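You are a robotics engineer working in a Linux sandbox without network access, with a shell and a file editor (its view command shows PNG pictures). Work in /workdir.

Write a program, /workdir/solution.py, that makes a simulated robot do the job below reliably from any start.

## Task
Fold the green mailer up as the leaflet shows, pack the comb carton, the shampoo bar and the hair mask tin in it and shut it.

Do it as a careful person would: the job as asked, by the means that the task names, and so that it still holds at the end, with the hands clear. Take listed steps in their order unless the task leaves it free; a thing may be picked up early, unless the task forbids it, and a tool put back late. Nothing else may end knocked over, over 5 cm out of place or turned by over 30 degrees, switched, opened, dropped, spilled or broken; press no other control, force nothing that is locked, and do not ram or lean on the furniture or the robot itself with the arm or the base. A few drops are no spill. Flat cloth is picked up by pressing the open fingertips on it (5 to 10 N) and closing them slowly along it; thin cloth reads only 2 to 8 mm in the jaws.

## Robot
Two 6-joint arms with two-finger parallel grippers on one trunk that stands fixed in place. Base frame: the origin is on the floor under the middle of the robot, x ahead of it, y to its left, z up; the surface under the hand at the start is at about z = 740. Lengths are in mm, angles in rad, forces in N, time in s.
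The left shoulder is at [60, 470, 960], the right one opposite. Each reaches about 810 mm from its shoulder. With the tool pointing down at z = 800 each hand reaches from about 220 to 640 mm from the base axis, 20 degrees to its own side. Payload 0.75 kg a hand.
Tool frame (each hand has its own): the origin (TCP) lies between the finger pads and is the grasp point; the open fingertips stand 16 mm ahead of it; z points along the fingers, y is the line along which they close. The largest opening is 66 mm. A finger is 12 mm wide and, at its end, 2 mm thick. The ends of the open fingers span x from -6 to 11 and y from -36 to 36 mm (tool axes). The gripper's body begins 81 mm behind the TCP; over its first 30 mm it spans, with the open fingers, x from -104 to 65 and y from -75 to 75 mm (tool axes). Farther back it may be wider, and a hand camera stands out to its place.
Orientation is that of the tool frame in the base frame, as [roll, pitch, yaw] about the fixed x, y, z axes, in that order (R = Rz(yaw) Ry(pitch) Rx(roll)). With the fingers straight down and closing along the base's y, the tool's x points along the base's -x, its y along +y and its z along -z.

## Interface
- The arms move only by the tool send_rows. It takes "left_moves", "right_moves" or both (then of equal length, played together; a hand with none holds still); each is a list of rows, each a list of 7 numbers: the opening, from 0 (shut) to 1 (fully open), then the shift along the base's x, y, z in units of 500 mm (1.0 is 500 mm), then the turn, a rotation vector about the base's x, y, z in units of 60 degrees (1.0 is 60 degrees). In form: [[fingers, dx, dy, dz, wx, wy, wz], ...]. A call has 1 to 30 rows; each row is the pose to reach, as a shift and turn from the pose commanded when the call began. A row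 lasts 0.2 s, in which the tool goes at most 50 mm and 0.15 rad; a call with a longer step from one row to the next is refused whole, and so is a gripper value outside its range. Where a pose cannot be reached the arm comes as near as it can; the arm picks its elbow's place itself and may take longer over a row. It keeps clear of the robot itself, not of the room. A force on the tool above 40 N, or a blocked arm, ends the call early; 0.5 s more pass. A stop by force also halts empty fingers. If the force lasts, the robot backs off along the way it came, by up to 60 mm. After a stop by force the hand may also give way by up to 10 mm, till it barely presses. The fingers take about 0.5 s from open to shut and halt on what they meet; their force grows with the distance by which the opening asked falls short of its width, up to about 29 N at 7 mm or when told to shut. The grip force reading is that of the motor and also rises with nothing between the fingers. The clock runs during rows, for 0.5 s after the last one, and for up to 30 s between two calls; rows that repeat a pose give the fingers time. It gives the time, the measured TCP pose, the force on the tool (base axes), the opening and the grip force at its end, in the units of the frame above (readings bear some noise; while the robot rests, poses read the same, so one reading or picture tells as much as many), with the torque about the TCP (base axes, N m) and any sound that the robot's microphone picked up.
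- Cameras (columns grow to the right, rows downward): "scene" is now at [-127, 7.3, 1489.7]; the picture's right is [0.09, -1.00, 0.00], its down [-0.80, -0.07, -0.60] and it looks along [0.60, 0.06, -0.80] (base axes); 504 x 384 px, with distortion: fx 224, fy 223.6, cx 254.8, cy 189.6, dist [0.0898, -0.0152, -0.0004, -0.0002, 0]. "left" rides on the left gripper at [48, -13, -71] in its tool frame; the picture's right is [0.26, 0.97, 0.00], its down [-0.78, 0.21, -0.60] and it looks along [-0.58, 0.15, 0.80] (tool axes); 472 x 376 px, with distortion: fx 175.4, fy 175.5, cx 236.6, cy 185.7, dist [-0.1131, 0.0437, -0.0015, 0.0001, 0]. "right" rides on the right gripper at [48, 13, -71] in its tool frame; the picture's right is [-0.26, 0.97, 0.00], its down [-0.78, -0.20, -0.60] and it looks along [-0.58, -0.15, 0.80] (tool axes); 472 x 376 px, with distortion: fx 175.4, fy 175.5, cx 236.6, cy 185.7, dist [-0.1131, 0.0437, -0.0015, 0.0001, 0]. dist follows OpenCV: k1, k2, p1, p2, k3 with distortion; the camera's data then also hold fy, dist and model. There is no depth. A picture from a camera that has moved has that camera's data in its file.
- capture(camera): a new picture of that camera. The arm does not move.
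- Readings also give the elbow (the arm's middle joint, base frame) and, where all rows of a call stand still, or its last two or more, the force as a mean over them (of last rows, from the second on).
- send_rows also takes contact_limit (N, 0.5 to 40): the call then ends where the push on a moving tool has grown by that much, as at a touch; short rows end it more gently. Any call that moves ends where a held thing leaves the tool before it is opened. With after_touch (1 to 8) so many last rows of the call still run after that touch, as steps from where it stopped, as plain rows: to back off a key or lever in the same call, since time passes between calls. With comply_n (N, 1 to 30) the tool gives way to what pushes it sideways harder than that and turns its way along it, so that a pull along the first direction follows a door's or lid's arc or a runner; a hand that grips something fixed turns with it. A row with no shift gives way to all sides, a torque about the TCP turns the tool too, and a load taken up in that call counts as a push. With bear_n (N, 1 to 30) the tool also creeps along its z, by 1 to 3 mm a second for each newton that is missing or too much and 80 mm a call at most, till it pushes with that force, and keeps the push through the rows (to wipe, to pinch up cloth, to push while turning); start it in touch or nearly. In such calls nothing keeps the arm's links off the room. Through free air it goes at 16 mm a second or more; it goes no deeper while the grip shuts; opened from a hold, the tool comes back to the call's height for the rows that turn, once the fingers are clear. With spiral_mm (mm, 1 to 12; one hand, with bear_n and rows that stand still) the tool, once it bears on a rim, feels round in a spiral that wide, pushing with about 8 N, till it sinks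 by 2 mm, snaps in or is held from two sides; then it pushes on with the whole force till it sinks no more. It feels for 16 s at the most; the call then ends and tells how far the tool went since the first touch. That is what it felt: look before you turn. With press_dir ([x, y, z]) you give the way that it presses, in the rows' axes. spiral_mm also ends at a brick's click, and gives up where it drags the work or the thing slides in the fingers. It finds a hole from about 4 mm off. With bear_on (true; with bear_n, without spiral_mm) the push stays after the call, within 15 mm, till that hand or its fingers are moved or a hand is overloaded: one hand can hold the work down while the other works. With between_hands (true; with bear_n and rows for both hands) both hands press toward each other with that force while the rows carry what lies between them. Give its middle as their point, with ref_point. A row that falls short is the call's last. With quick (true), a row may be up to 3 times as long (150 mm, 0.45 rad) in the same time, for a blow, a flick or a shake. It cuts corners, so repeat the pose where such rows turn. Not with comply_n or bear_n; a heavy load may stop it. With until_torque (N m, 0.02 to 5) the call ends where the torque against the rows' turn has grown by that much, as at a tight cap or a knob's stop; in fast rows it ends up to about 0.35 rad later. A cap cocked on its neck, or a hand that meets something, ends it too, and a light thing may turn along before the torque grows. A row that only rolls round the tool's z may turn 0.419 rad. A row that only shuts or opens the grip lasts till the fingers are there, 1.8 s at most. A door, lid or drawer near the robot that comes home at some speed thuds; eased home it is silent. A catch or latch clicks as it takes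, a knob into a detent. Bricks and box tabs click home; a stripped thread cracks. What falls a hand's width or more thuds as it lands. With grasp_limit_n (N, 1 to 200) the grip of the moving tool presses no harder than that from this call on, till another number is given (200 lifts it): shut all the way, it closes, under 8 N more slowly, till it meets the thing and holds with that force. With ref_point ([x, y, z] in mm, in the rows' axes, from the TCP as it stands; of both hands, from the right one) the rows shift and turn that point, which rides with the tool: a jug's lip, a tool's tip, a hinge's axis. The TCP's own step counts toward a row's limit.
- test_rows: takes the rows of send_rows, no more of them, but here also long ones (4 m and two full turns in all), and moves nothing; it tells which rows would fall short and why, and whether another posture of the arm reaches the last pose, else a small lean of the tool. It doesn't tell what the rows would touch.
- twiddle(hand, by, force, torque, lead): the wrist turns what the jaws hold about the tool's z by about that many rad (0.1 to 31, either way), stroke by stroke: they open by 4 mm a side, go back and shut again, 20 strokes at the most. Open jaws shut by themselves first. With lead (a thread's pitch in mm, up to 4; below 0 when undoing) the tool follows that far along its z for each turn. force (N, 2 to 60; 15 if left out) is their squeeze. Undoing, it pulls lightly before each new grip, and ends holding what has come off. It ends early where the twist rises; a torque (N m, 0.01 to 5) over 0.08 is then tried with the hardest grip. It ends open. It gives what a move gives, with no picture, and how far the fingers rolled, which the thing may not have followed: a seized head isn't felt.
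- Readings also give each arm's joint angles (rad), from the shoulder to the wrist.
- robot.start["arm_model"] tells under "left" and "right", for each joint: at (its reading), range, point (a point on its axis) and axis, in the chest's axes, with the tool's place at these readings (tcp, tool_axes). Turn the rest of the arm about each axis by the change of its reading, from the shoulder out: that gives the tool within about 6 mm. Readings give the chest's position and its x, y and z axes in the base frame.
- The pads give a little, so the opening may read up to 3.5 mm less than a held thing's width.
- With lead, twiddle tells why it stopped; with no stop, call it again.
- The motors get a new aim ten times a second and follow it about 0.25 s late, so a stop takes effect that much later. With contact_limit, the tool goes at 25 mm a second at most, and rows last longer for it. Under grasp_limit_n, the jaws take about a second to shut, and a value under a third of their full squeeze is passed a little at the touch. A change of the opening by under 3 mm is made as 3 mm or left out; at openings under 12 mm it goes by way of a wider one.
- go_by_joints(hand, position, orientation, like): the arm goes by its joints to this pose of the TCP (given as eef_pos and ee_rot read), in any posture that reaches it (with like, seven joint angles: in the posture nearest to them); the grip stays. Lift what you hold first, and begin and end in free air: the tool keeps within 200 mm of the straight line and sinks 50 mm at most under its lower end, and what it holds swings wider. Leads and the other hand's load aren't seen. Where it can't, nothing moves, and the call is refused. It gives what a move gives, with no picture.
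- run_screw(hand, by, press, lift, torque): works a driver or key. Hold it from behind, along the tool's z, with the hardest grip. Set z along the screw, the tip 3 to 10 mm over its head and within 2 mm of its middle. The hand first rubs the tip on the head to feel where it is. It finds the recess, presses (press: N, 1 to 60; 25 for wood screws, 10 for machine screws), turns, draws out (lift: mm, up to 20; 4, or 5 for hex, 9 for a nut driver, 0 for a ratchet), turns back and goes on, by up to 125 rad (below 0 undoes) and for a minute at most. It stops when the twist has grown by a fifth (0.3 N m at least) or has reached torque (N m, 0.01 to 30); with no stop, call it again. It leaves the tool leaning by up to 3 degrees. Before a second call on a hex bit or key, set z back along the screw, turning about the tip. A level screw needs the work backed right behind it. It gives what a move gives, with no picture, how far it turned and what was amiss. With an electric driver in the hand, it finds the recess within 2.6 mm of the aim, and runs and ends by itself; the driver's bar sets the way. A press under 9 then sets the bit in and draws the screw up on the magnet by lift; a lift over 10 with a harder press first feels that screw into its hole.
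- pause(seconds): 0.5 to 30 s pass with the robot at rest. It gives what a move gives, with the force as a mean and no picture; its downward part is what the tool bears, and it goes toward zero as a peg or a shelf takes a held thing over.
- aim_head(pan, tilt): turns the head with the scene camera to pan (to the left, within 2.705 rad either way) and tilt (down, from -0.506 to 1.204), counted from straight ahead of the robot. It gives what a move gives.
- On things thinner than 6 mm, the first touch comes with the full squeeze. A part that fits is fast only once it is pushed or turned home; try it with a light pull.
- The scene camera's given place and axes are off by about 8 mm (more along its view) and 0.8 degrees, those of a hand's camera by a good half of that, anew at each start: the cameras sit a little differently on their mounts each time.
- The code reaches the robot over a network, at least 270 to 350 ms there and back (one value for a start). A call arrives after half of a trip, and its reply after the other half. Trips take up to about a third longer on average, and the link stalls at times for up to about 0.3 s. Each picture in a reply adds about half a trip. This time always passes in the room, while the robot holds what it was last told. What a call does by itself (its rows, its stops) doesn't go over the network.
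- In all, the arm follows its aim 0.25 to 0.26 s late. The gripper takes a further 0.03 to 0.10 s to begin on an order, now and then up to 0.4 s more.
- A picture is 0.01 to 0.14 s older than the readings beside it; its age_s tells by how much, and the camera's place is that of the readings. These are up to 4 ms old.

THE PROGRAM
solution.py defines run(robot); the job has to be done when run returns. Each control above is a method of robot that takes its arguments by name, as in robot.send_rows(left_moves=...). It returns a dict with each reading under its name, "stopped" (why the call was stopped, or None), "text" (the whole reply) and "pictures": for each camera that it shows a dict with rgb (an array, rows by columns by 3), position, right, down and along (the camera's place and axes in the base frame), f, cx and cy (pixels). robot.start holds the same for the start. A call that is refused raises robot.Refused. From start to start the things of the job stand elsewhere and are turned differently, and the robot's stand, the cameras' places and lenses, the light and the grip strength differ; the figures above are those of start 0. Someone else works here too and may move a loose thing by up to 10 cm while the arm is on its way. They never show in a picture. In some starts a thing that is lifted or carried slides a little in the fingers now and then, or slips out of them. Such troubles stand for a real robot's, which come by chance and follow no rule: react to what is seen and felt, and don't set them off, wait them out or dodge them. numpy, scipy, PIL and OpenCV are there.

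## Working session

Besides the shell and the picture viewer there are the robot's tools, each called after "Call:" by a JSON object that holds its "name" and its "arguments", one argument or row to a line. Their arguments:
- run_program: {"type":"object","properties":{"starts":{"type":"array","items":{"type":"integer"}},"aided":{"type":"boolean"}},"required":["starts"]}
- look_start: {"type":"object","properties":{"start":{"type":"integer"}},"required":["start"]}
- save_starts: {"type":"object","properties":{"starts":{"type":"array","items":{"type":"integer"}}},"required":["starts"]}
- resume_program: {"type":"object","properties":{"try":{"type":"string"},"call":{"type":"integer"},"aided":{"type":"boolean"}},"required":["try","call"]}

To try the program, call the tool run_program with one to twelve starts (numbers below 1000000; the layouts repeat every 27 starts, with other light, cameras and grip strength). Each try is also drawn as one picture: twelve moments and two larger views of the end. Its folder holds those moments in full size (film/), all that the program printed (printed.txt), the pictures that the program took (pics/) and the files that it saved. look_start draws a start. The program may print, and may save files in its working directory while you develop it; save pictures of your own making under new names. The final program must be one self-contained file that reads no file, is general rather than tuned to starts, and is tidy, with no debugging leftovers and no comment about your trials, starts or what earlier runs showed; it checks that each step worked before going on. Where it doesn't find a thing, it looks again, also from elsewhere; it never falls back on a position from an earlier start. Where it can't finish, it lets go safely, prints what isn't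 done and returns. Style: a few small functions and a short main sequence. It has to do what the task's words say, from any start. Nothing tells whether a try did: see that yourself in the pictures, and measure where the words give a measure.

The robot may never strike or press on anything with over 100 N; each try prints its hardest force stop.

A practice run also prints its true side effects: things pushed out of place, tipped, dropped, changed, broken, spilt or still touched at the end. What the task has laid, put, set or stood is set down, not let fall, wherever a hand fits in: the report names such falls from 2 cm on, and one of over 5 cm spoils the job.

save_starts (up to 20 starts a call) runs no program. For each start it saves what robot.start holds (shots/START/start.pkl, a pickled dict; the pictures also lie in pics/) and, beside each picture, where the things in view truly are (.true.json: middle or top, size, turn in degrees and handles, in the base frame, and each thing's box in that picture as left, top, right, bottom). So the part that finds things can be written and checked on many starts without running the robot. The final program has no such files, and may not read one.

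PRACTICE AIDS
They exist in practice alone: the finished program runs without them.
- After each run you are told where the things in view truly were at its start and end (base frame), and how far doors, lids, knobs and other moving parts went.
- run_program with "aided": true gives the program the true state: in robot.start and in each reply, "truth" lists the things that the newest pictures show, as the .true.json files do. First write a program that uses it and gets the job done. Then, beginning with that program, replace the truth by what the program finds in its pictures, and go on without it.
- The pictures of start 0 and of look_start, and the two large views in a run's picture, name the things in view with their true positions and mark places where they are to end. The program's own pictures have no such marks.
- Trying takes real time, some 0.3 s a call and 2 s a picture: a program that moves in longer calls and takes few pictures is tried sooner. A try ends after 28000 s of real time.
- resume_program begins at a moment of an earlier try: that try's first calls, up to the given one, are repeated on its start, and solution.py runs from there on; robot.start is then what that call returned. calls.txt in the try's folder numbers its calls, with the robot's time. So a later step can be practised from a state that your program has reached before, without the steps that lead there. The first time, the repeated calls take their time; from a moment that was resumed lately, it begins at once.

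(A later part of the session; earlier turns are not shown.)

```bash
cd /workdir && cat src/g_sides.py src/h_pack.py src/i_lid.py src/j_main.py
```

```text
# ------------------------------------------------- the ears and side walls

STATION = {LEFT: flat(382, -60, -119), RIGHT: flat(385, 20, -78)}
# Pushing the left back ear in: its angle, the tip's height, and the tool's lean, heading and camera side.
SWEEP = np.array([(0, 35, 52, 20, 172), (28, 35, 50, 30, 163), (50, 35, 41, 40, 150), (75, 35, 34, 50, 135),
                  (100, 36, 30, 60, 120), (130, 38, 30, 72, 105), (165, 40, 38, 78, 95)], float)


def fold_back_ear(job, hand):
    """Shut fingertips push the ear in from under the lid's wing. Tells whether it has stayed in."""
    rig, s, ear = job.rig, -SIDE[hand], hand + " back ear"

    def at(angle, out=0):
        height, lean, *ways = (np.interp(angle, SWEEP[:, 0], column) for column in SWEEP.T[1:])
        point = apply(job.panel(ear, {ear: angle}), [s * (132 + out), 59 + height, -5])
        return job.box @ tip_at(point, axes(lean, *(90 + s * (90 - np.array(ways)))))
    before = job.angles.get(ear, 0)
    job.travel(hand, raised(at(before - 16, 25), 40), 0)
    rig.go({hand: at(before - 16)})
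    for start, end, wall, force in ((before - 16, 65, 92, 22), (65, 110, 82, 4), (110, 165, 92, 22)):
        if hand == LEFT:
            swing_back(job, wall, force)
        job.angles[ear] = end
        rig.go({hand: lambda u: at(mix(start, end, u))}, speed=70, rest=7 if end == 165 else 1)
    job.note("ear 165", hand)
    job.angles[ear] = 92
    rig.go({hand: lambda u: at(mix(165, 110, u))})
    rig.go({hand: raised(at(105), 60)})
    job.locate({"back": 3}, {ear: min(before, 50)})
    return job.angles[ear] > 70


def fold_front_ear(job, hand):
    """Pinches the ear from above and turns it in; then it draws the front wall upright by it."""
    rig, ear = job.rig, hand + " front ear"
    grip = lambda angle, up=0: raised(job.box @ job.panel(ear, {ear: angle}) @ tip_at(
        [-SIDE[hand] * 129, -110, 1.5], rot(Z, SIDE[hand] * 11) @ axes(90, 90, 0)), up)
    job.hover(hand, lambda: grip(job.angles[ear], 45), 44, {ear: 8, "front": 3})
    start, front = job.angles[ear], job.angles["front"]
    rig.go({hand: grip(start)}, speed=60)
    job.pinch(hand, ear)
    job.angles[ear] = 85
    rig.go({hand: lambda u: grip(mix(start, 162, u))}, rest=7)
    job.note("ear 162", hand)
    rig.go({hand: lambda u: grip(mix(162, 85, u))})
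    job.angles["front"] = 92
    rig.go({hand: grip(85)}, speed=40)
    job.pinch(hand, ear)
    rig.go({}, opening={hand: 14}, rest=2)
    rig.go({hand: grip(85, 45)})
    job.angles["front"] = front
    job.note("done", hand)


def fold_ears(job, hand):
    require(any(fold_back_ear(job, hand) for _ in range(2)), f"the {hand} back ear does not stay in")
    if hand == LEFT:
        swing_back(job, 50, 2)
    fold_front_ear(job, hand)


def at_side(job, hand, x, z, lean, opening):
    """The tool with its inner fingertip x out from the middle and z high, leaning outwards; and its opening."""
    s = -SIDE[hand]
    R = rot(X, 8) @ axes(lean, 90 + 90 * s, 90 - s * np.interp(lean, [0, 30, 43], [0, 35, 90]))
    return job.box @ tip_at([s * x, -10, z], R, finger(R, -s * X, opening)), opening


def curl_side(job, hand):
    """The other hand tips the mailer; the fingers get under the side, stand it up and bend it over the ears."""
    rig, s, other = job.rig, -SIDE[hand], HANDS[hand == LEFT]
    grip = inv(job.box) @ rig[other].goal
    arc = [(96 + r * cos(angle), r * sin(angle), 43, 0)
           for angle, r in ((12, 132), (28, 126), (42, 110), (55, 85), (68, 62), (80, 58), (92, 55))]
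    job.travel(hand, *at_side(job, hand, 262, 45, 43, 0))
    job.tilt(other, [-s * 93, 0, 0], Y, -s * 5, grip)
    job.trace(hand, at_side, [(262, 45, 43, 0), (258, 5, 43, 0), (230, 5, 43, 0), arc[0]], 50, 1)
    job.tilt(other, [-s * 93, 0, 0], Y, 0, grip)
    job.angles[hand + " outer"] = 90
    job.trace(hand, at_side, arc, 100, 3)
    job.note("outer", hand)
    job.trace(hand, at_side, [arc[-1], (100, 112, 34, 0), (98, 114, 30, 64)], 100)
    job.angles.update({hand + " top": 85, hand + " inner": 95, hand + " front ear": 90, hand + " back ear": 90})
    job.trace(hand, at_side, [(98, 114, 30, 64), (75, 110, 28, 64), (52, 97, 25, 64), (38, 80, 22, 64)], 100, 3)
    job.keep()


def seat_tabs(job, hand):
    """The jaws bring the inner wall against the outer one, and stroke it down with a light grip till it clicks."""
    rig = job.rig
    job.trace(hand, at_side, [(38, 80, 22, 64), (35, 60, 14, 63), (37, 38, 6, 60), (44, 22, 2, 53), (56, 11, 0, 40),
                              (66, 8, 0, 30), (73, 8, 0, 23)], 100, 3)
    rig.heard = ""
    for force in (3, 6, 4):
        rig.go({hand: at_side(job, hand, 83, 24, 0, 12)[0]}, speed=50, opening={hand: 14}, push={hand: [0, 0, 0]}, rest=2)
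        rig.squeeze(hand, force)
        rig.go({hand: at_side(job, hand, 84, 15, 0, 10)[0]}, speed=20, push={hand: [0, 0, -2 * force]}, rest=5)
        rig.run()
        job.note("pushed", hand)
        if rig.heard.count("click") >= 2:
            break
    job.back_off(hand, 95, 30)
    rig.run(grasp_limit_n=200)


def lock_side(job, hand):
    """Seats the inner wall's tabs, and presses them home from above."""
    rig, s = job.rig, -SIDE[hand]
    on_top = lambda z: job.box @ tip_at([s * 86, -8, z], axes(20, 90, 90 - 90 * s))
    seat_tabs(job, hand)
    job.keep()
    job.travel(hand, on_top(105), 0)
    job.locate({"back": 2}, {hand + " outer": 48, hand + " top": 40, hand + " inner": 65})
    require(job.angles[hand + " outer"] > 80, f"the {hand} wall's tabs do not hold")
    rig.go({hand: on_top(75)}, speed=40)
    job.press(hand, 20, 6)
    with suppress(Stopped):
        rig.run()
    rig.go({hand: on_top(100)}, push={hand: [0, 0, 0]})
    job.note("off", hand)


def fold_left_side(job):
    """The right hand holds the back wall, and leans it back where the lid's wing is in the way."""
    job.carry(RIGHT, STATION[LEFT], lift=6)
    job.watch(LEFT)
    swing_back(job, 92, 22)
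    job.locate({}, {"back": 20})
    require(job.angles["back"] > 80, "the back wall has not come up")
    fold_ears(job, LEFT)
    swing_back(job, 80, 4)
    job.locate({"back": 4})
    job.keep()
    curl_side(job, LEFT)
    swing_back(job, 90, 12)
    lock_side(job, LEFT)
    job.keep()


def fold_right_side(job):
    """The left hand takes the mailer over, by its finished wall."""
    job.travel(LEFT, *at_side(job, LEFT, 73.5, 100, 0, 30))
    job.rig.go({LEFT: at_side(job, LEFT, 73.5, 22, 0, 30)[0]}, speed=70)
    job.pinch(LEFT, "left wall", WALL)
    job.back_off(RIGHT, 70, 16)
    job.angles[HANDLE] = 62
    job.locate({"back": 4, HANDLE: 10})
    job.carry(LEFT, STATION[LEFT], lift=2)
    job.press(LEFT, 10)
    job.locate()
    fold_ears(job, RIGHT)
    job.keep()
    job.park(RIGHT)
    job.carry(LEFT, STATION[RIGHT])
    job.press(LEFT, 6)
    job.watch(RIGHT)
    job.locate({"back": 3})
    curl_side(job, RIGHT)
    lock_side(job, RIGHT)
    job.angles.update({"front": 89, "back": 89})
    job.park(RIGHT)
    job.carry(LEFT, STATION_LID)
    job.back_off(LEFT, 90, 30)
    job.park(LEFT)
    job.keep()


# -------------------------------------------------------- moving the goods

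HOVER, CARRY = 60, 32
HUB = [(340, 0), (370, -35), (310, -30), (310, 30), (390, 10)]
STORE = [(x, y) for y in (-640, -770, -705) for x in (350, 480)]
OUTSIDE = np.vstack([HULL] + [[2.5 + x * (5 + 0.28 * d), y * out, 16 - d] for d in (0, 10, 20, 35, 55)
                              for out in (33, 35 + 0.44 * d) for x in (-1, 0, 1) for y in (-1, 1)])


def find(job, name, hand):
    """Looks for a good on the table with the head's camera, then with a hand's from two sides."""
    for camera, roll in (("scene", 0), ("scene", 90), (hand, 0), (hand, 90)):
        if camera == hand or roll:
            middle = job.goods.get(name, flat(430, 150, 0))[:3, 3]
            T = view_pose(job.rig[hand], middle, 330, 10, 0, roll * SIDE[hand])
            job.travel(hand, parked(hand) if T is None or camera != hand else T, OPEN)
        found = find_good(name, *job.shot(camera))
        if found is not None:
            job.goods[name] = found
            return
    raise Failed(f"the {name} was not found")


def clearance(job, T, name):
    """How far the open hand at T stays from the other goods, the robot's stand and the table's far side."""
    points = apply(T, OUTSIDE)
    high = points[points[:, 2] > TABLE + 40]
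    gaps = [high[high[:, 2] < 860, 0].min(initial=999) - 195, max(640, T[0, 3] + 90) - high[:, 0].max()]
    for other in job.goods.keys() - {name}:
        beside = abs(apply(inv(job.goods[other]), points)) - np.multiply(GOODS[other], [0.5, 0.5, 1])
        gaps.append(np.linalg.norm(np.maximum(beside, 0), axis=1).min())
    return min(gaps)


def level_way(arm, start, grip, goal):
    """The tool's path that carries a thing straight and level, turning it the way that the joints allow."""
    a, b = arm.joints(start @ grip), arm.joints(goal @ grip)
    heading = lambda u: (true_tool(arm.name, mix(a, b, u), arm.errors) @ inv(grip))[:3, 0]
    return lambda u: raised(pose(mix(start[:3, 3], goal[:3, 3], u), frame(Z, heading(u))) @ grip, CARRY)


def plan_move(job, hand, name, goals, grips):
    """The best (pose of the good, grip, goal) for moving it in one go; or None."""
    arm = job.rig[hand]

    def cost(T):
        room = min(margin(arm.joints(raised(T, z))) for z in (0, HOVER))
        gap = clearance(job, T, name) if room > 0.05 else 0
        return np.inf if gap < 2 else -60 * min(room, 0.5) - 2 * min(gap, 14)
    sources, plans = [slid(job.goods[name], 0, 0, yaw) for yaw in range(0, 360, 20 if name == TIN else 180)], []
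    for lean, shift in grips:
        grip = tip_at([shift, 0, 10], axes(lean, 180, 0), TIP - 5 * Z)
        ends = [(cost(goal @ grip) + 0.05 * apart(pose(goals[0][:3, 3]), pose(goal[:3, 3])), goal) for goal in goals]
        for source in sources:
            price, roll = cost(source @ grip) + 0.3 * abs(lean) + 0.5 * shift, arm.joints(source @ grip)[5]
            plans += [(price + more + 2 * abs(arm.joints(goal @ grip)[5] - roll), source, grip, goal)
                      for more, goal in ends if price + more < np.inf]
    for _, *plan in sorted(plans, key=lambda plan: plan[0]):
        way = level_way(arm, *plan)
        if min(margin(arm.joints(way(u))) for u in np.linspace(0, 1, 12)) > 0.05:
            return plan
    return None


def holds(job, hand, name):
    job.rig.run()
    return -7 < job.rig[hand].gap - GOODS[name][1] < 5


def grasp(job, hand, name, T):
    """Comes down to T, takes the good gently and lifts it. Tells whether it is held."""
    rig = job.rig
    rig.go({hand: by_joints(rig[hand], raised(T, HOVER))})
    rig.go({hand: raised(T, 25)}, speed=70)
    rig.go({hand: T}, speed=50, rest=1)
    rig.squeeze(hand, 8)
    rig.go({hand: raised(T, CARRY)}, speed=70, rest=2)
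    job.note("lifted " + name)
    return holds(job, hand, name)


def pick(job, hand, name, goals, grips):
    """Takes a good so that it can be set down at one of the goals. Gives the plan, or None if there is none."""
    aside = 0
    for _ in range(7):
        plan = plan_move(job, hand, name, goals, grips)
        if plan is None:
            job.park(hand)
            return None
        source, grip, goal = plan
        job.travel(hand, between(raised(source @ grip, HOVER), parked(hand), aside), OPEN)
        seen = find_good(name, *job.shot(hand), source[:2, 3], (140, 140))
        job.seen(name, seen)
        if seen is None:
            find(job, name, hand)
            aside = (aside + 0.1) % 0.3
            continue
        job.goods[name] = seen
        seen = pose(seen[:3, 3], source[:3, :3]) if name == TIN else min(
            (seen, slid(seen, 0, 0, 180)), key=lambda T: apart(T, source))
        if apart(seen, source) < 8 and grasp(job, hand, name, seen @ grip):
            return seen, grip, goal
    raise Failed(f"the {name} could not be picked up")


def set_down(job, hand, name, goal, grip, spare):
    """Tells whether the good was still in the jaws when it got there."""
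    job.rig.go({hand: goal @ grip}, speed=50, rest=2)
    held = holds(job, hand, name)
    job.note("down " + name)
    job.rig.go({}, opening={hand: min(OPEN, GOODS[name][1] + spare)}, rest=3)
    job.rig.run(grasp_limit_n=200)
    return held


def shift(job, hand, name, spots, leans=(0, 12, -12, 25, -25, 35, 45)):
    """Moves a good to one of some spots on the table. Tells whether this hand can."""
    goals = [pose([*spot, TABLE + 2], rot(Z, yaw)) for spot in spots for yaw in range(0, 360, 20)]
    grips = [(lean, along) for lean in leans for along in (0, 25)[:1 + (name == COMB)]]
    for _ in range(4):
        plan = pick(job, hand, name, goals, grips)
        if plan is None:
            return False
        _, grip, goal = plan
        job.rig.go({hand: level_way(job.rig[hand], *plan)}, speed=150)
        done = holds(job, hand, name) and set_down(job, hand, name, goal, grip, 14)
        job.rig.go({hand: raised(goal @ grip, HOVER)})
        job.park(hand)
        if done:
            job.goods[name] = raised(goal, -2)
            return True
        find(job, name, hand)
    raise Failed(f"the {name} keeps slipping from the fingers")


def draw_near(job, name):
    """Drags a good that cannot be gripped towards the nearer shoulder, with the fingertips on its top."""
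    rig, hand = job.rig, LEFT if job.goods[name][1, 3] > 0 else RIGHT

    def touch(good, nearer):
        top = apply(good, GOODS[name][2] * Z)
        away = (top - shoulder(hand)) * [1, 1, 0]
        lean = np.interp(np.linalg.norm(away) - nearer, [560, 700], [15, 44])
        return tip_at(top - nearer * unit(away), leaning(hand, top, lean))
    job.travel(hand, raised(touch(job.goods[name], 30), HOVER), 16)
    seen = find_good(name, *job.shot(hand), job.goods[name][:2, 3], (20, 20))
    if seen is not None:
        far = np.clip(np.linalg.norm((seen[:3, 3] - shoulder(hand))[:2]) - 565, 40, 100)
        rig.go({hand: raised(touch(seen, 6), 20)})
        rig.go({hand: touch(seen, 6)}, speed=30)
        job.press(hand, 5, 4)
        rig.go({hand: lambda u: touch(seen, 6 + far * u)}, speed=40, rest=2)
        job.note("dragged", hand)
        job.back_off(hand, HOVER)
    job.park(hand)
    find(job, name, hand)


def free_of_goods(job, spots, name, distance):
    return [spot for spot in spots if all(np.linalg.norm(job.goods[other][:2, 3] - spot) > distance
                                          for other in job.goods.keys() - {name})]


def store(job, name, spots):
    """Brings a good to one of some spots on the right; the left hand fetches what the right one cannot reach."""
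    spots = free_of_goods(job, spots, name, 125)[:2]
    for _ in range(4):
        if shift(job, RIGHT, name, spots, (0, 12, -12, 25, -25)):
            return
        if job.goods[name][1, 3] > -200 and not job.angles:
            shift(job, LEFT, name, free_of_goods(job, HUB, name, 110))
        if shift(job, RIGHT, name, spots):
            return
        draw_near(job, name)
    raise Failed(f"the {name} cannot be reached")


def set_aside(job):
    """Moves the goods out of the way of the folding, to bare table."""
    for name in GOODS:
        find(job, name, LEFT)
    picture, camera = job.shot("scene")
    wood, patch = colour_mask(picture, "wood"), grid(np.linspace(-70, 70, 8), np.linspace(-70, 70, 8), [TABLE])
    job.bare = [spot for spot in STORE if sample(wood, project(picture, camera, patch + [*spot, 0])).mean() > 0.9]
    for name in sorted(GOODS, key=lambda name: np.linalg.norm(job.goods[name][:2, 3] - HUB[0])):
        store(job, name, job.bare)
    job.keep()


def put_in(job, name, height, plan):
    """Carries a held good in over the right wall and sets it down. Tells whether it was still held by then."""
    rig, (source, grip, goal) = job.rig, plan
    goal = inv(job.box) @ goal
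    at = lambda x, y, z: job.box @ pose([x, y, z], goal[:3, :3])
    rig.go({RIGHT: level_way(rig[RIGHT], source, grip, at(245, -50, 0))}, speed=150)
    rig.go({RIGHT: at(235, -50, 88) @ grip})
    rig.settle(RIGHT)
    job.locate()
    if not holds(job, RIGHT, name):
        return False
    rig.go({RIGHT: at(0, -28, 88) @ grip}, rest=1)
    job.note("over", RIGHT, LEFT)
    held = holds(job, RIGHT, name) and set_down(job, RIGHT, name, job.box @ goal, grip, 6)
    if held:
        rig.go({RIGHT: at(0, goal[1, 3], height + 22) @ grip}, speed=50)
    rig.go({RIGHT: at(0, -28, 88) @ grip}, speed=70)
    return held


def height_in_box(job, name, heights):
    """The height, of some, at which the hands' cameras see a good lie in the box; or None."""
    for hand in (RIGHT, LEFT):
        shot = job.shot(hand)
        for height in heights:
            seen = find_good(name, *shot, job.box[:2, 3], (70, 70), TABLE + height)
            if seen is not None and (abs(apply(inv(job.box), seen[:3, 3])[:2]) < [70, 45]).all():
                return height
    return None


def pack_good(job, name, height):
    """Sets a good in the middle of the box, on what lies there up to a height."""
    y, over, yaws, lean = (-5, 3, (0, 180), 0) if name == COMB else (-2, 1, (90,), -12)
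    for _ in range(5):
        goals = [job.box @ pose([0, y, height + over], rot(Z, yaw)) for yaw in yaws]
        plan = pick(job, RIGHT, name, goals, [(lean, 0)])
        if plan is None:
            store(job, name, job.bare)
            continue
        done = put_in(job, name, height, plan)
        job.inside(name, height)
        done = done or height_in_box(job, name, (height, CARD)) is not None
        job.rig.go({RIGHT: raised(job.box @ pose([235, -22, 0]) @ inv(job.box) @ job.rig[RIGHT].goal, 0)}, speed=150)
        if done:
            return
        job.park(RIGHT)
        find(job, name, RIGHT)
    raise Failed(f"the {name} could not be brought into the box")


def pack(job):
    job.watch(LEFT)
    height = CARD
    for name in GOODS:
        pack_good(job, name, height)
        height += GOODS[name][2]
    for hand in HANDS:
        job.park(hand)
    job.keep()


# ----------------------------------------------------------------- the lid

STATION_LID = flat(405, -15, -90)


def hold_wall(job, hand):
    grip = lambda out: job.box @ tip_at([-SIDE[hand] * 88.5, -30, 54], axes(26, 90, 90)) @ pose([0, 0, -out])
    job.hover(hand, lambda: grip(65), 36)
    job.rig.go({hand: grip(0)}, speed=60)
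    job.pinch(hand, hand + " wall", WALL)
    job.press(hand, 10)


def crease_tuck(job):
    """Bends the tuck by its right edge, only so far that it will bear on the front wall and keep the lid shut."""
    rig = job.rig
    grip = lambda angle, out=0: job.box @ job.panel("tuck", {"tuck": angle}) @ tip_at(
        [51, 270, 1.5], axes(90, 210, 120)) @ pose([0, 0, -out])
    job.travel(RIGHT, grip(0, 60), 50)
    rig.go({RIGHT: grip(0)}, speed=60)
    job.pinch(RIGHT, "tuck")
    job.angles["tuck"] = 63
    rig.go({RIGHT: lambda u: grip(120 * u)}, rest=6)
    rig.go({RIGHT: lambda u: grip(mix(120, 65, u))})
    job.pinch(RIGHT, "tuck")
    rig.go({}, opening={RIGHT: 20}, rest=2)
    rig.go({RIGHT: grip(65, 70)})
    job.note("tuck", RIGHT)


def at_wing(job, hand, angle, out=0):
    """The tool, from the side, with its front fingertip on a wing and the other behind the lid; and its opening."""
    s, wing = -SIDE[hand], hand + " wing"
    tip = apply(job.panel(wing, {wing: angle}), [s * 128, 184, -1.5])
    R, opening = axes(75, 90 + 90 * s, 90 + 90 * s), np.clip(64 - tip[1] + (175 - angle) / 6, 0, OPEN)
    return job.box @ tip_at(tip, R, finger(R, -Y, opening)) @ pose([0, 0, -out]), opening


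def fold_wing(job, hand):
    """A finger sweeps the wing round; then the jaws squeeze it against the lid. Tells whether it has stayed in."""
    wing = hand + " wing"
    job.travel(hand, *at_wing(job, hand, -25, 50))
    job.trace(hand, at_wing, [(-25, 50), (-25, 0)], 70, 1)
    job.trace(hand, at_wing, [(-25,), (175,)], 70, 20)
    job.rig.go({}, opening={hand: 0}, rest=9)
    job.trace(hand, at_wing, [(195,), (95,)], 120, 5)
    job.angles[wing] = 96
    job.trace(hand, at_wing, [(95, 0), (95, 60)], 120, 1)
    job.note("free", hand)
    job.locate({}, {wing: 20})
    return job.angles[wing] > 70


def over_lid(job, hand, panel, y, angles, pitch, way, opening, up):
    """The tool with one fingertip on the outside of the lid or the tuck; and its opening."""
    tip = apply(job.panel(panel, angles), [20, y, -1.5]) + up * Z
    R = rot(X, pitch) @ axes(20, 180, 0)
    return job.box @ tip_at(tip, R, finger(R, way, opening)), opening


def astride_tuck(job, hand, lid, tuck, r, up):
    """One fingertip is on the tuck, r from its crease, and one on the lid."""
    pitch = np.interp(lid, [30, 45, 58, 66], [0, 17, 28, 33])
    opening = min(OPEN, (r * sin(tuck) + 3) / cos(lid - pitch))
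    return over_lid(job, hand, "tuck", 245 + r, {"lid": lid, "tuck": tuck}, pitch, -Y, opening, up)


def on_lid(job, hand, lid, pitch, opening, up):
    return over_lid(job, hand, "lid", 207, {"lid": lid}, pitch, Y, opening, up)


def press_lid(job):
    """The jaws come down astride the tuck, steer it in behind the front wall, and press the lid home."""
    lid, tuck = np.clip(job.angles.get("lid", 0), 0, 58), job.angles["tuck"]
    keys = [(max(lid, key[0]), *key[1:]) for key in (
        (0, tuck, 46, 30), (0, tuck, 46, 0), (5, 95, 44, 0), (15, 124, 41, 0), (30, 126, 38, 0), (45, 126, 38, 0),
        (58, 126, 38, 0), (66, 124, 37, 0))]
    job.travel(RIGHT, *astride_tuck(job, RIGHT, *keys[0]))
    job.trace(RIGHT, astride_tuck, keys[:2], 50)
    job.press(RIGHT, 5)
    job.trace(RIGHT, astride_tuck, keys[1:], 40)
    job.press(RIGHT, 5, 2)
    job.note("lid 66 124", RIGHT)
    job.trace(RIGHT, on_lid, [(66, 33, 40, 0), (68, 10, OPEN, 0)], 40)
    job.trace(RIGHT, on_lid, [(68, 10, OPEN, 0), (90, 10, OPEN, 0)], 30, 8)
    job.press(RIGHT, 12, 8)
    job.press(RIGHT, 0)
    job.trace(RIGHT, on_lid, [(90, 10, OPEN, 0), (90, 10, OPEN, 60)], 40, 1)
    job.park(RIGHT)


def shut_lid(job):
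    """Tells whether the lid has stayed shut."""
    job.locate({"tuck": 4, "lid": 4})
    job.keep()
    press_lid(job)
    job.angles.update({"lid": 91, "tuck": 89})
    job.locate({"lid": 3}, {"lid": 45, "tuck": 68})
    return job.angles["lid"] > 83


def shut(job):
    for hand, other in ((RIGHT, LEFT), (LEFT, RIGHT)):
        hold_wall(job, other)
        if hand == RIGHT:
            crease_tuck(job)
            job.park(RIGHT)
        require(any(fold_wing(job, hand) for _ in range(2)), f"the {hand} wing does not stay in")
        job.back_off(other, 80, 30)
        job.park(other)
        job.park(hand)
    job.keep()
    job.travel(LEFT, job.box @ tip_at([-230, -40, 122], axes(85, 0, 0)), OPEN)
    require(any(shut_lid(job) for _ in range(3)), "the lid does not stay shut")
    job.park(LEFT)
    job.rig.run()
    job.note("end", "scene")


# ----------------------------------------------------------- main sequence

STEPS = [("setting the goods aside", set_aside), ("raising the front and back walls", raise_walls),
         ("folding the left side", fold_left_side), ("folding the right side", fold_right_side),
         ("packing the goods", pack), ("shutting the lid", shut)]


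def let_go(rig, hand):
    """Lowers a held good till it stands, opens the jaws, and takes the hand out of the way."""
    arm = rig[hand]
    if arm.opening == 0 and arm.gap > 30:
        with suppress(Stopped):
            rig.go({hand: raised(arm.goal, TABLE + 22 - arm.goal[2, 3])}, speed=40)
            rig.run(contact_limit=8)
    rig.go({}, opening={hand: min(OPEN, arm.gap + 12)}, rest=4)
    rig.go({hand: arm.goal @ pose([0, 0, -90])})
    rig.go({hand: by_joints(arm, parked(hand))})
    rig.run()


def run(robot):
    rig, steps = Rig(robot), list(STEPS)
    try:
        job = Job(rig)
        while steps:
            steps[0][1](job)
            steps.pop(0)
        print("The mailer is folded, packed and shut.")
    except (Failed, robot.Refused) as trouble:
        print(f"Stopped: {trouble}. Not done: {', '.join(name for name, _ in steps)}.")
        for hand in HANDS:
            rig.forget()
            with suppress(Failed, robot.Refused):
                let_go(rig, hand)
```

```bash
cd /workdir && cat dev.py e40.py an.py lo.sh go.sh dry.py
```

```text
# ---- development helpers
np.set_printoptions(precision=1,suppress=True,linewidth=200)
import pickle, base64, zlib, traceback, sys
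class Spy:
    """Counts calls, logs replies and truth."""
    def __init__(s,robot,n=0):
        s.r=robot; s.start=robot.start; s.Refused=robot.Refused; s.n=n; s.log=[]; s.truth={}; s.note(robot.start); s.t=robot.start.get('t',0)
    def note(s,o):
        for t in o.get('truth') or []: s.truth[t['name'].replace('green mailer ','')]=dict(t,n=s.n)
    def __getattr__(s,name):
        f=getattr(s.r,name)
        def call(**k):
            o=f(**k); s.n+=1; s.note(o); s.t=o.get('t',s.t)
            s.log.append((s.n,name,k,o))
            if name=='send_rows':
                extra=[l for l in o['text'].split('\n') if not l.startswith(('t:','left_','right_','chest','head','left joints allow','right joints allow'))]
                if extra: print('   [%d]'%s.n,extra)
            return o
        return call
SHORT={'front wall':'F','back wall':'B','left front ear':'lfe','right front ear':'rfe','left back ear':'lbe','right back ear':'rbe','left outer wall':'LO','left wall top':'LT','left inner wall':'LI','right outer wall':'RO','right wall top':'RT','right inner wall':'RI','lid':'lid','left lid wing':'lw','right lid wing':'rw','tuck flap':'tuck'}
OUT=[]
def say(*a):
    OUT.append(' '.join(str(x) for x in a)); print(*a)
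def tell(rig,label='',cams=(),B=None):
    rig.run(); r=rig.robot; n0=r.n
    for c in cams: rig.look(c)
    T=r.truth; m=T.get('green mailer')
    s='[%d %.0fs] %s '%(r.n,r.t,label)
    if m: s+='box%s %d t%d%s | '%([int(v) for v in m['centre']],m['yaw'],m['tilt'],'' if m['n']>=n0 else '?')
    s+=' '.join('%s%d'%(v,T[k]['now']) for k,v in SHORT.items() if k in T and T[k]['n']>=n0 and abs(T[k]['now'])>=1)
    if B is not None and m:
        for g in GOODS:
            t=T.get(g)
            if t and t['n']>n0 and np.hypot(*np.subtract(t['centre'],m['centre'])[:2])<110: s+=' %s%s t%d'%(g[:4],apply(inv(flat(*m['centre'][:2],m['yaw'])),t['centre']).astype(int),t['tilt'])
    for h in HANDS:
        a=rig[h]
        if a.tool[2,3]<950: s+=' | %s %s e%s F%s g%.0f'%(h[0],np.round(apply(inv(B) if B is not None else np.eye(4),apply(a.tool,TIPDEV))).astype(int),np.round((inv(B)[:3,:3] if B is not None else np.eye(3))@diff(a.goal,a.tool)[:3]).astype(int),np.round(a.force).astype(int),a.gap)
    say(s)
TIPDEV=np.array([2.5,0,16.])
STATES={}
def keep(rig,**k):
    rig.run(); r=rig.robot; rig.robot=None; rep=rig.reply; rig.reply=None
    STATES[r.n]=pickle.dumps(dict(rig=rig,**k)); rig.robot=r; rig.reply=rep; say('KEPT at call',r.n)
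class _U(pickle.Unpickler):
    def find_class(s,m,n): return globals()[n] if n in ('Rig','Arm','Survey','Mailer','Job') else super().find_class(m,n)
def dev(robot,fn):
    import io
    sys.modules.setdefault(__name__,type(sys)(__name__)).__dict__.update({k:v for k,v in globals().items() if isinstance(v,type)})
    st=globals().get('RESUME')
    spy=Spy(robot,st[0] if st else 0)
    try:
        if st:
            k=_U(io.BytesIO(zlib.decompress(base64.b64decode(st[1])))).load(); k['rig'].robot=spy; k['rig'].reply=robot.start; fn(**k)
        else: fn(Rig(spy))
    except Exception: say('EXC',str(sys.exc_info()[1])[:90],[(f.name,f.lineno) for f in traceback.extract_tb(sys.exc_info()[2])[2:]])
    pickle.dump(STATES,open('states.pkl','wb')); pickle.dump(spy.log,open('log.pkl','wb')); open('out.txt','w').write('\n'.join(OUT)+'\n')
    print('\n'*3000)

DRY=False
def _note(self,label,*cams):
    tell(self.rig,label,cams,self.box)
LONG={'front':'front wall','back':'back wall','tuck':'tuck flap','lid':'lid'}
for _s in ('left','right'): LONG.update({_s+' front ear':_s+' front ear',_s+' back ear':_s+' back ear',_s+' outer':_s+' outer wall',_s+' top':_s+' wall top',_s+' inner':_s+' inner wall',_s+' wing':_s+' lid wing'})
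_real_locate=Job.locate
def _locate(self,doubts={},undone={}):
    if DRY: return True
    B0=self.box; n0=self.rig.robot.n; self.alt=''; _real_locate(self,doubts,undone); T=self.rig.robot.truth; m=T.get('green mailer')
    s='   [%d] moved %s fit%.2f'%(self.rig.robot.n,local(B0,self.box)[[0,1,5]],self.share)
    if m and m['n']>n0 and hasattr(self,'gauge'): s+=' err%s'%local(self.gauge@flat(m['centre'][0],m['centre'][1],m['yaw']),self.box)[[0,1,5]]
    for n in {**doubts,**undone}: t=T.get(LONG[n]); s+=' %s %.0f(%s)'%(SHORT[LONG[n]],self.angles[n],'%.0f'%t['now'] if t and t['n']>n0 else '?')
    say(s+self.alt)
def _rather(self,a,b,undone,angles): self.alt=' ALT %+.2f '%(b-a)+' '.join('%s%.0f'%(SHORT[LONG[n]],angles[n]) for n in undone)
Job.rather=_rather
def _inside(self,name,h):
    if not DRY: say('   inside',name,height_in_box(self,name,(h,CARD)))
Job.inside=_inside
Arm.tool=property(lambda s:true_tool(s.name,s.q,s.errors))
_read=Arm.read
def _rd(s,r): _read(s,r); s.force=np.array(r[s.name+'_wrist_force'])
Arm.read=_rd
def newjob(rig):
    j=Job(rig)
    rig.look('scene'); m=rig.robot.truth['green mailer']; j.gauge=j.box@inv(flat(m['centre'][0],m['centre'][1],m['yaw'])); say('gauge',local(flat(m['centre'][0],m['centre'][1],m['yaw']),j.box)[[0,1,5]],'t',rig.robot.t)
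    return j
def _seen(self,name,G):
    if DRY: return
    t=self.rig.robot.truth.get(name); s='   [%d] %s '%(self.rig.robot.n,name)
    if G is None: s+='NOT SEEN'
    else:
        s+='moved %s'%diff(self.goods[name],G)[:2]
        if t and t['n']>=self.rig.robot.n: e=diff(self.gauge@flat(*t['centre'][:2],t['yaw']),G); s+=' err%s %.0f'%(e[:2],0 if name==TIN else (e[5]+90)%180-90)
    say(s)
Job.seen=_seen
Job.note=_note; Job.locate=_locate
Job.keep=lambda s:keep(s.rig,j=s)
def main(rig,j=None):
    j=j or newjob(rig)
    for name,step in STEPS[globals().get('FROM',0):]: step(j)
def run(robot): dev(robot,main)
# an.py [RUN] : one compact story per start
import sys,glob,re
run=sys.argv[1] if len(sys.argv)>1 else sorted(glob.glob('runs/*'))[-1][5:8]
def val(l,k):
    m=re.search(r'(?<![A-Za-z])'+k+r'(-?\d+)',l.split('|')[1] if '|' in l else ''); return m[1] if m else '_'
for d in sorted(glob.glob(f'runs/{run}_*')):
    try: L=open(d+'/out.txt').read().splitlines()
    except Exception: print(d,'no log'); continue
    o=[]; errs=[]; sh=[]
    for l in L:
        m=re.match(r'\[(\d+) (\d+)s\] (.*?) box',l)
        if m:
            lab=m[3]; keys={'peeled':'rbe','over':'F','back 92':'B F','ear 110':'lbe rbe','ear 165':'lbe rbe','done':'lfe rfe','outer':'LO RO B','pushed':'LT LI RT RI','off':'LT RT','tuck':'tuck','free':'lw rw','lid 66 124':'lid tuck','end':'lid tuck F lw rw'}
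            k=keys.get(lab) or keys.get(lab.split()[0] if lab.startswith('peeled') else '')
            if lab=='over' and 'LO' in l: k=None
            if k: o.append(lab.replace(' ','')+':'+'/'.join(val(l,x) for x in k.split()))
            if lab.startswith('lid 15'): o.append(' '.join(re.findall(r'(?:comb|sham|hair)\[.*?\] t\d+',l)).replace('  ',' ').replace('[ ','['))
        m=re.search(r'\[(\d+)\] moved (\[.*?\]).*fit([\d.]+)(?: err(\[.*?\]))?',l)
        if m:
            f=lambda s:max(abs(float(x)) for x in s[1:-1].split())
            if float(m[3])<0.5 or f(m[2])>12 or (m[4] and f(m[4])>5): o.append('{%s mv%.0f fit%s err%s}'%(m[1],f(m[2]),m[3],'%.0f'%f(m[4]) if m[4] else '?'))
        if 'NOT SEEN' in l or l.startswith('EXC'): o.append('\n  '+l.strip()[:260])
    extra=[l.strip()[:150] for l in open(d+'/printed.txt') if re.match(r'   \[\d+\] \[',l) and 'left the tool' not in l and 'heard: click' not in l]
    print(d[5:],' '.join(o),'kept',re.findall(r'KEPT at call (\d+)','\n'.join(L))[-4:],*extra[:4])
#!/bin/bash
# lo.sh [pattern to cut] : the newest run's log, short
d=$(ls -d runs/* | tail -1); grep -v KEPT $d/out.txt | sed -E "s/ (${1:-zzz})-?[0-9]+//g; s/\[ +/[/g; s/  +/ /g; ${2:-s/zzz//}" | cut -c1-${3:-200}
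#!/bin/bash
# go.sh exp RUN CALL
./build.sh $1.py && python3 res.py $2 $3
# dry.py exp.py [RUN CALL]: plays an experiment on an ideal robot and reports the least clearances
import sys,pickle,glob,io
src=''.join(open(f).read() for f in sorted(glob.glob('src/*.py'))+['dev.py',sys.argv[1]]); open('/tmp/dry_src.py','w').write(src); exec(compile(src,'/tmp/dry_src.py','exec'))
h=open('hand.py').read(); exec(h[h.index('def boxpts'):])
from scipy.spatial import cKDTree
DRY=True; require=lambda *a:None
import json
def ideal(n):
    d={}
    for f in glob.glob(f'shots/{n}/pics/*.true.json'):
        t=json.load(open(f)); d.update({x['name']:x for x in (t if isinstance(t,list) else t.get('things',t))})
    class R: start=pickle.load(open(f'shots/{n}/start.pkl','rb'))
    rig=Rig(R); j=Job.__new__(Job); j.rig=rig; j.angles={}; P=lambda t:flat(*t['centre'][:2],t['yaw'])
    for h in HANDS: rig[h].q=rig[h].aim=inverse(h,parked(h))
    j.box=P(d['green mailer']); j.goods={g:P(d[g]) for g in GOODS if g in d}; j.head_error=np.eye(4)
    return dict(rig=rig,j=j)
def _dn(s,n,f=draw_near):
    f(s,n); G=s.goods[n]; a=(G[:3,3]-shoulder(LEFT))*[1,1,0]; s.goods[n]=pose(-unit(a)*np.clip(np.linalg.norm(a)-565,40,100))@G; print("DRAG",end=" ")
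draw_near=_dn; Rig.squeeze=lambda s,h,f:setattr(s[h],'opening',0)
find=lambda s,n,h:None; holds=lambda s,h,n:True; Job.shot=lambda s,c:(None,None)
find_good=lambda name,*a:JOB[0].goods[name]; colour_mask=lambda *a:np.ones((9,9)); project=lambda p,c,x:x[:,:2]*0+3
k={}
LOW={}; WORST=[9,'']; ROWS=[0]; ANG={}; 
def dry_run(self,**o):
    q,self.queue=self.queue,[]; ROWS[0]+=len(q)
    for row in q:
        P={}
        for h in HANDS:
            T=true_tool(h,row[h][0],self[h].errors); H=handpts(row[h][1]); p=P[h]=apply(T,np.vstack(list(H.values()))); m=(p[:,2]>780)&(p[:,2]<850)
            for n,v in ((h[0]+'.margin',_margin(row[h][0])*100),(h[0]+'.plat',p[m,0].min(initial=999)),(h[0]+'.far',-p[:,0].max()),(h[0]+'.low',apply(T,np.vstack([H[k] for k in('rail','mount','cam')]))[:,2].min()-740)): LOW[n]=min(LOW.get(n,1e9),v)
            if _margin(row[h][0])<min(.15,WORST[0]): WORST[:]=_margin(row[h][0]),h[0]+str(np.degrees(row[h][0]).astype(int))
        LOW['hh']=min(LOW.get('hh',1e9),cKDTree(P[LEFT]).query(P[RIGHT][::3])[0].min())
    for h in HANDS: self[h].q=self[h].aim.copy()
Rig.run=dry_run; Rig.look=lambda s,c:s.run()
_margin=margin
JOB=[k.get('j')]; _ji=Job.__init__
def ji(s,*a): _ji(s,*a); JOB[0]=s
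Job.__init__=ji; _go=Rig.go; HIT={}
def go(self,paths,*a,**kw):
    n0=len(self.queue); _go(self,paths,*a,**kw); j=JOB[0]
    if j is None: return
    for h in HANDS:
        if h not in paths: continue
        if not globals().get('NOHIT'):
          for c in [c for row in self.queue[n0:][::-2] for c in clear(inv(j.box)@true_tool(h,row[h][0],self[h].errors),self[h].opening,j.angles,lim=10) if not c.startswith('fing') or not any(w in c for w in('ear','outer','top','inner'))]:
            n,v=c.rsplit(' ',1); 
            if h in paths and len(paths)==1: HIT[h[0]+'.'+n]=min(HIT.get(h[0]+'.'+n,99),int(v))
Rig.go=go
def tell(rig,label='',cams=(),B=None):
    rig.run(); bad={k:int(v) for k,v in LOW.items() if v<{'margin':5,'plat':195,'far':-700,'low':20,'hh':30}[k.split('.')[-1]]}
    bad.update(HIT); HIT.clear()
    if bad: print('%5.0fs'%(ROWS[0]*.2),label,bad,WORST[1])
    WORST[:]=9,''
    LOW.clear()
def keep(rig,**k): tell(rig,'keep')
say=lambda *a: print(*a) if not str(a[0]).startswith('  ') else None
if sys.argv[2]=='L': KS=[(n,lambda n=n:ideal(n)) for n in map(int,sys.argv[3:] or range(27))]
else: KS=[(0,lambda:_U(io.BytesIO(pickle.load(open(glob.glob(f'runs/{sys.argv[2]}*')[0]+'/states.pkl','rb'))[int(sys.argv[3])])).load())]
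for n,f in KS:
    k=f(); JOB[0]=k['j']; ROWS[0]=0
    try: main(**k); tell(k['rig'],'end'); print(n,'rows time %.0f'%(ROWS[0]*.2))
    except Failed as e: print(n,'FAILED',e,traceback.extract_tb(e.__traceback__)[-2].name,traceback.extract_tb(e.__traceback__)[-2].lineno)
```

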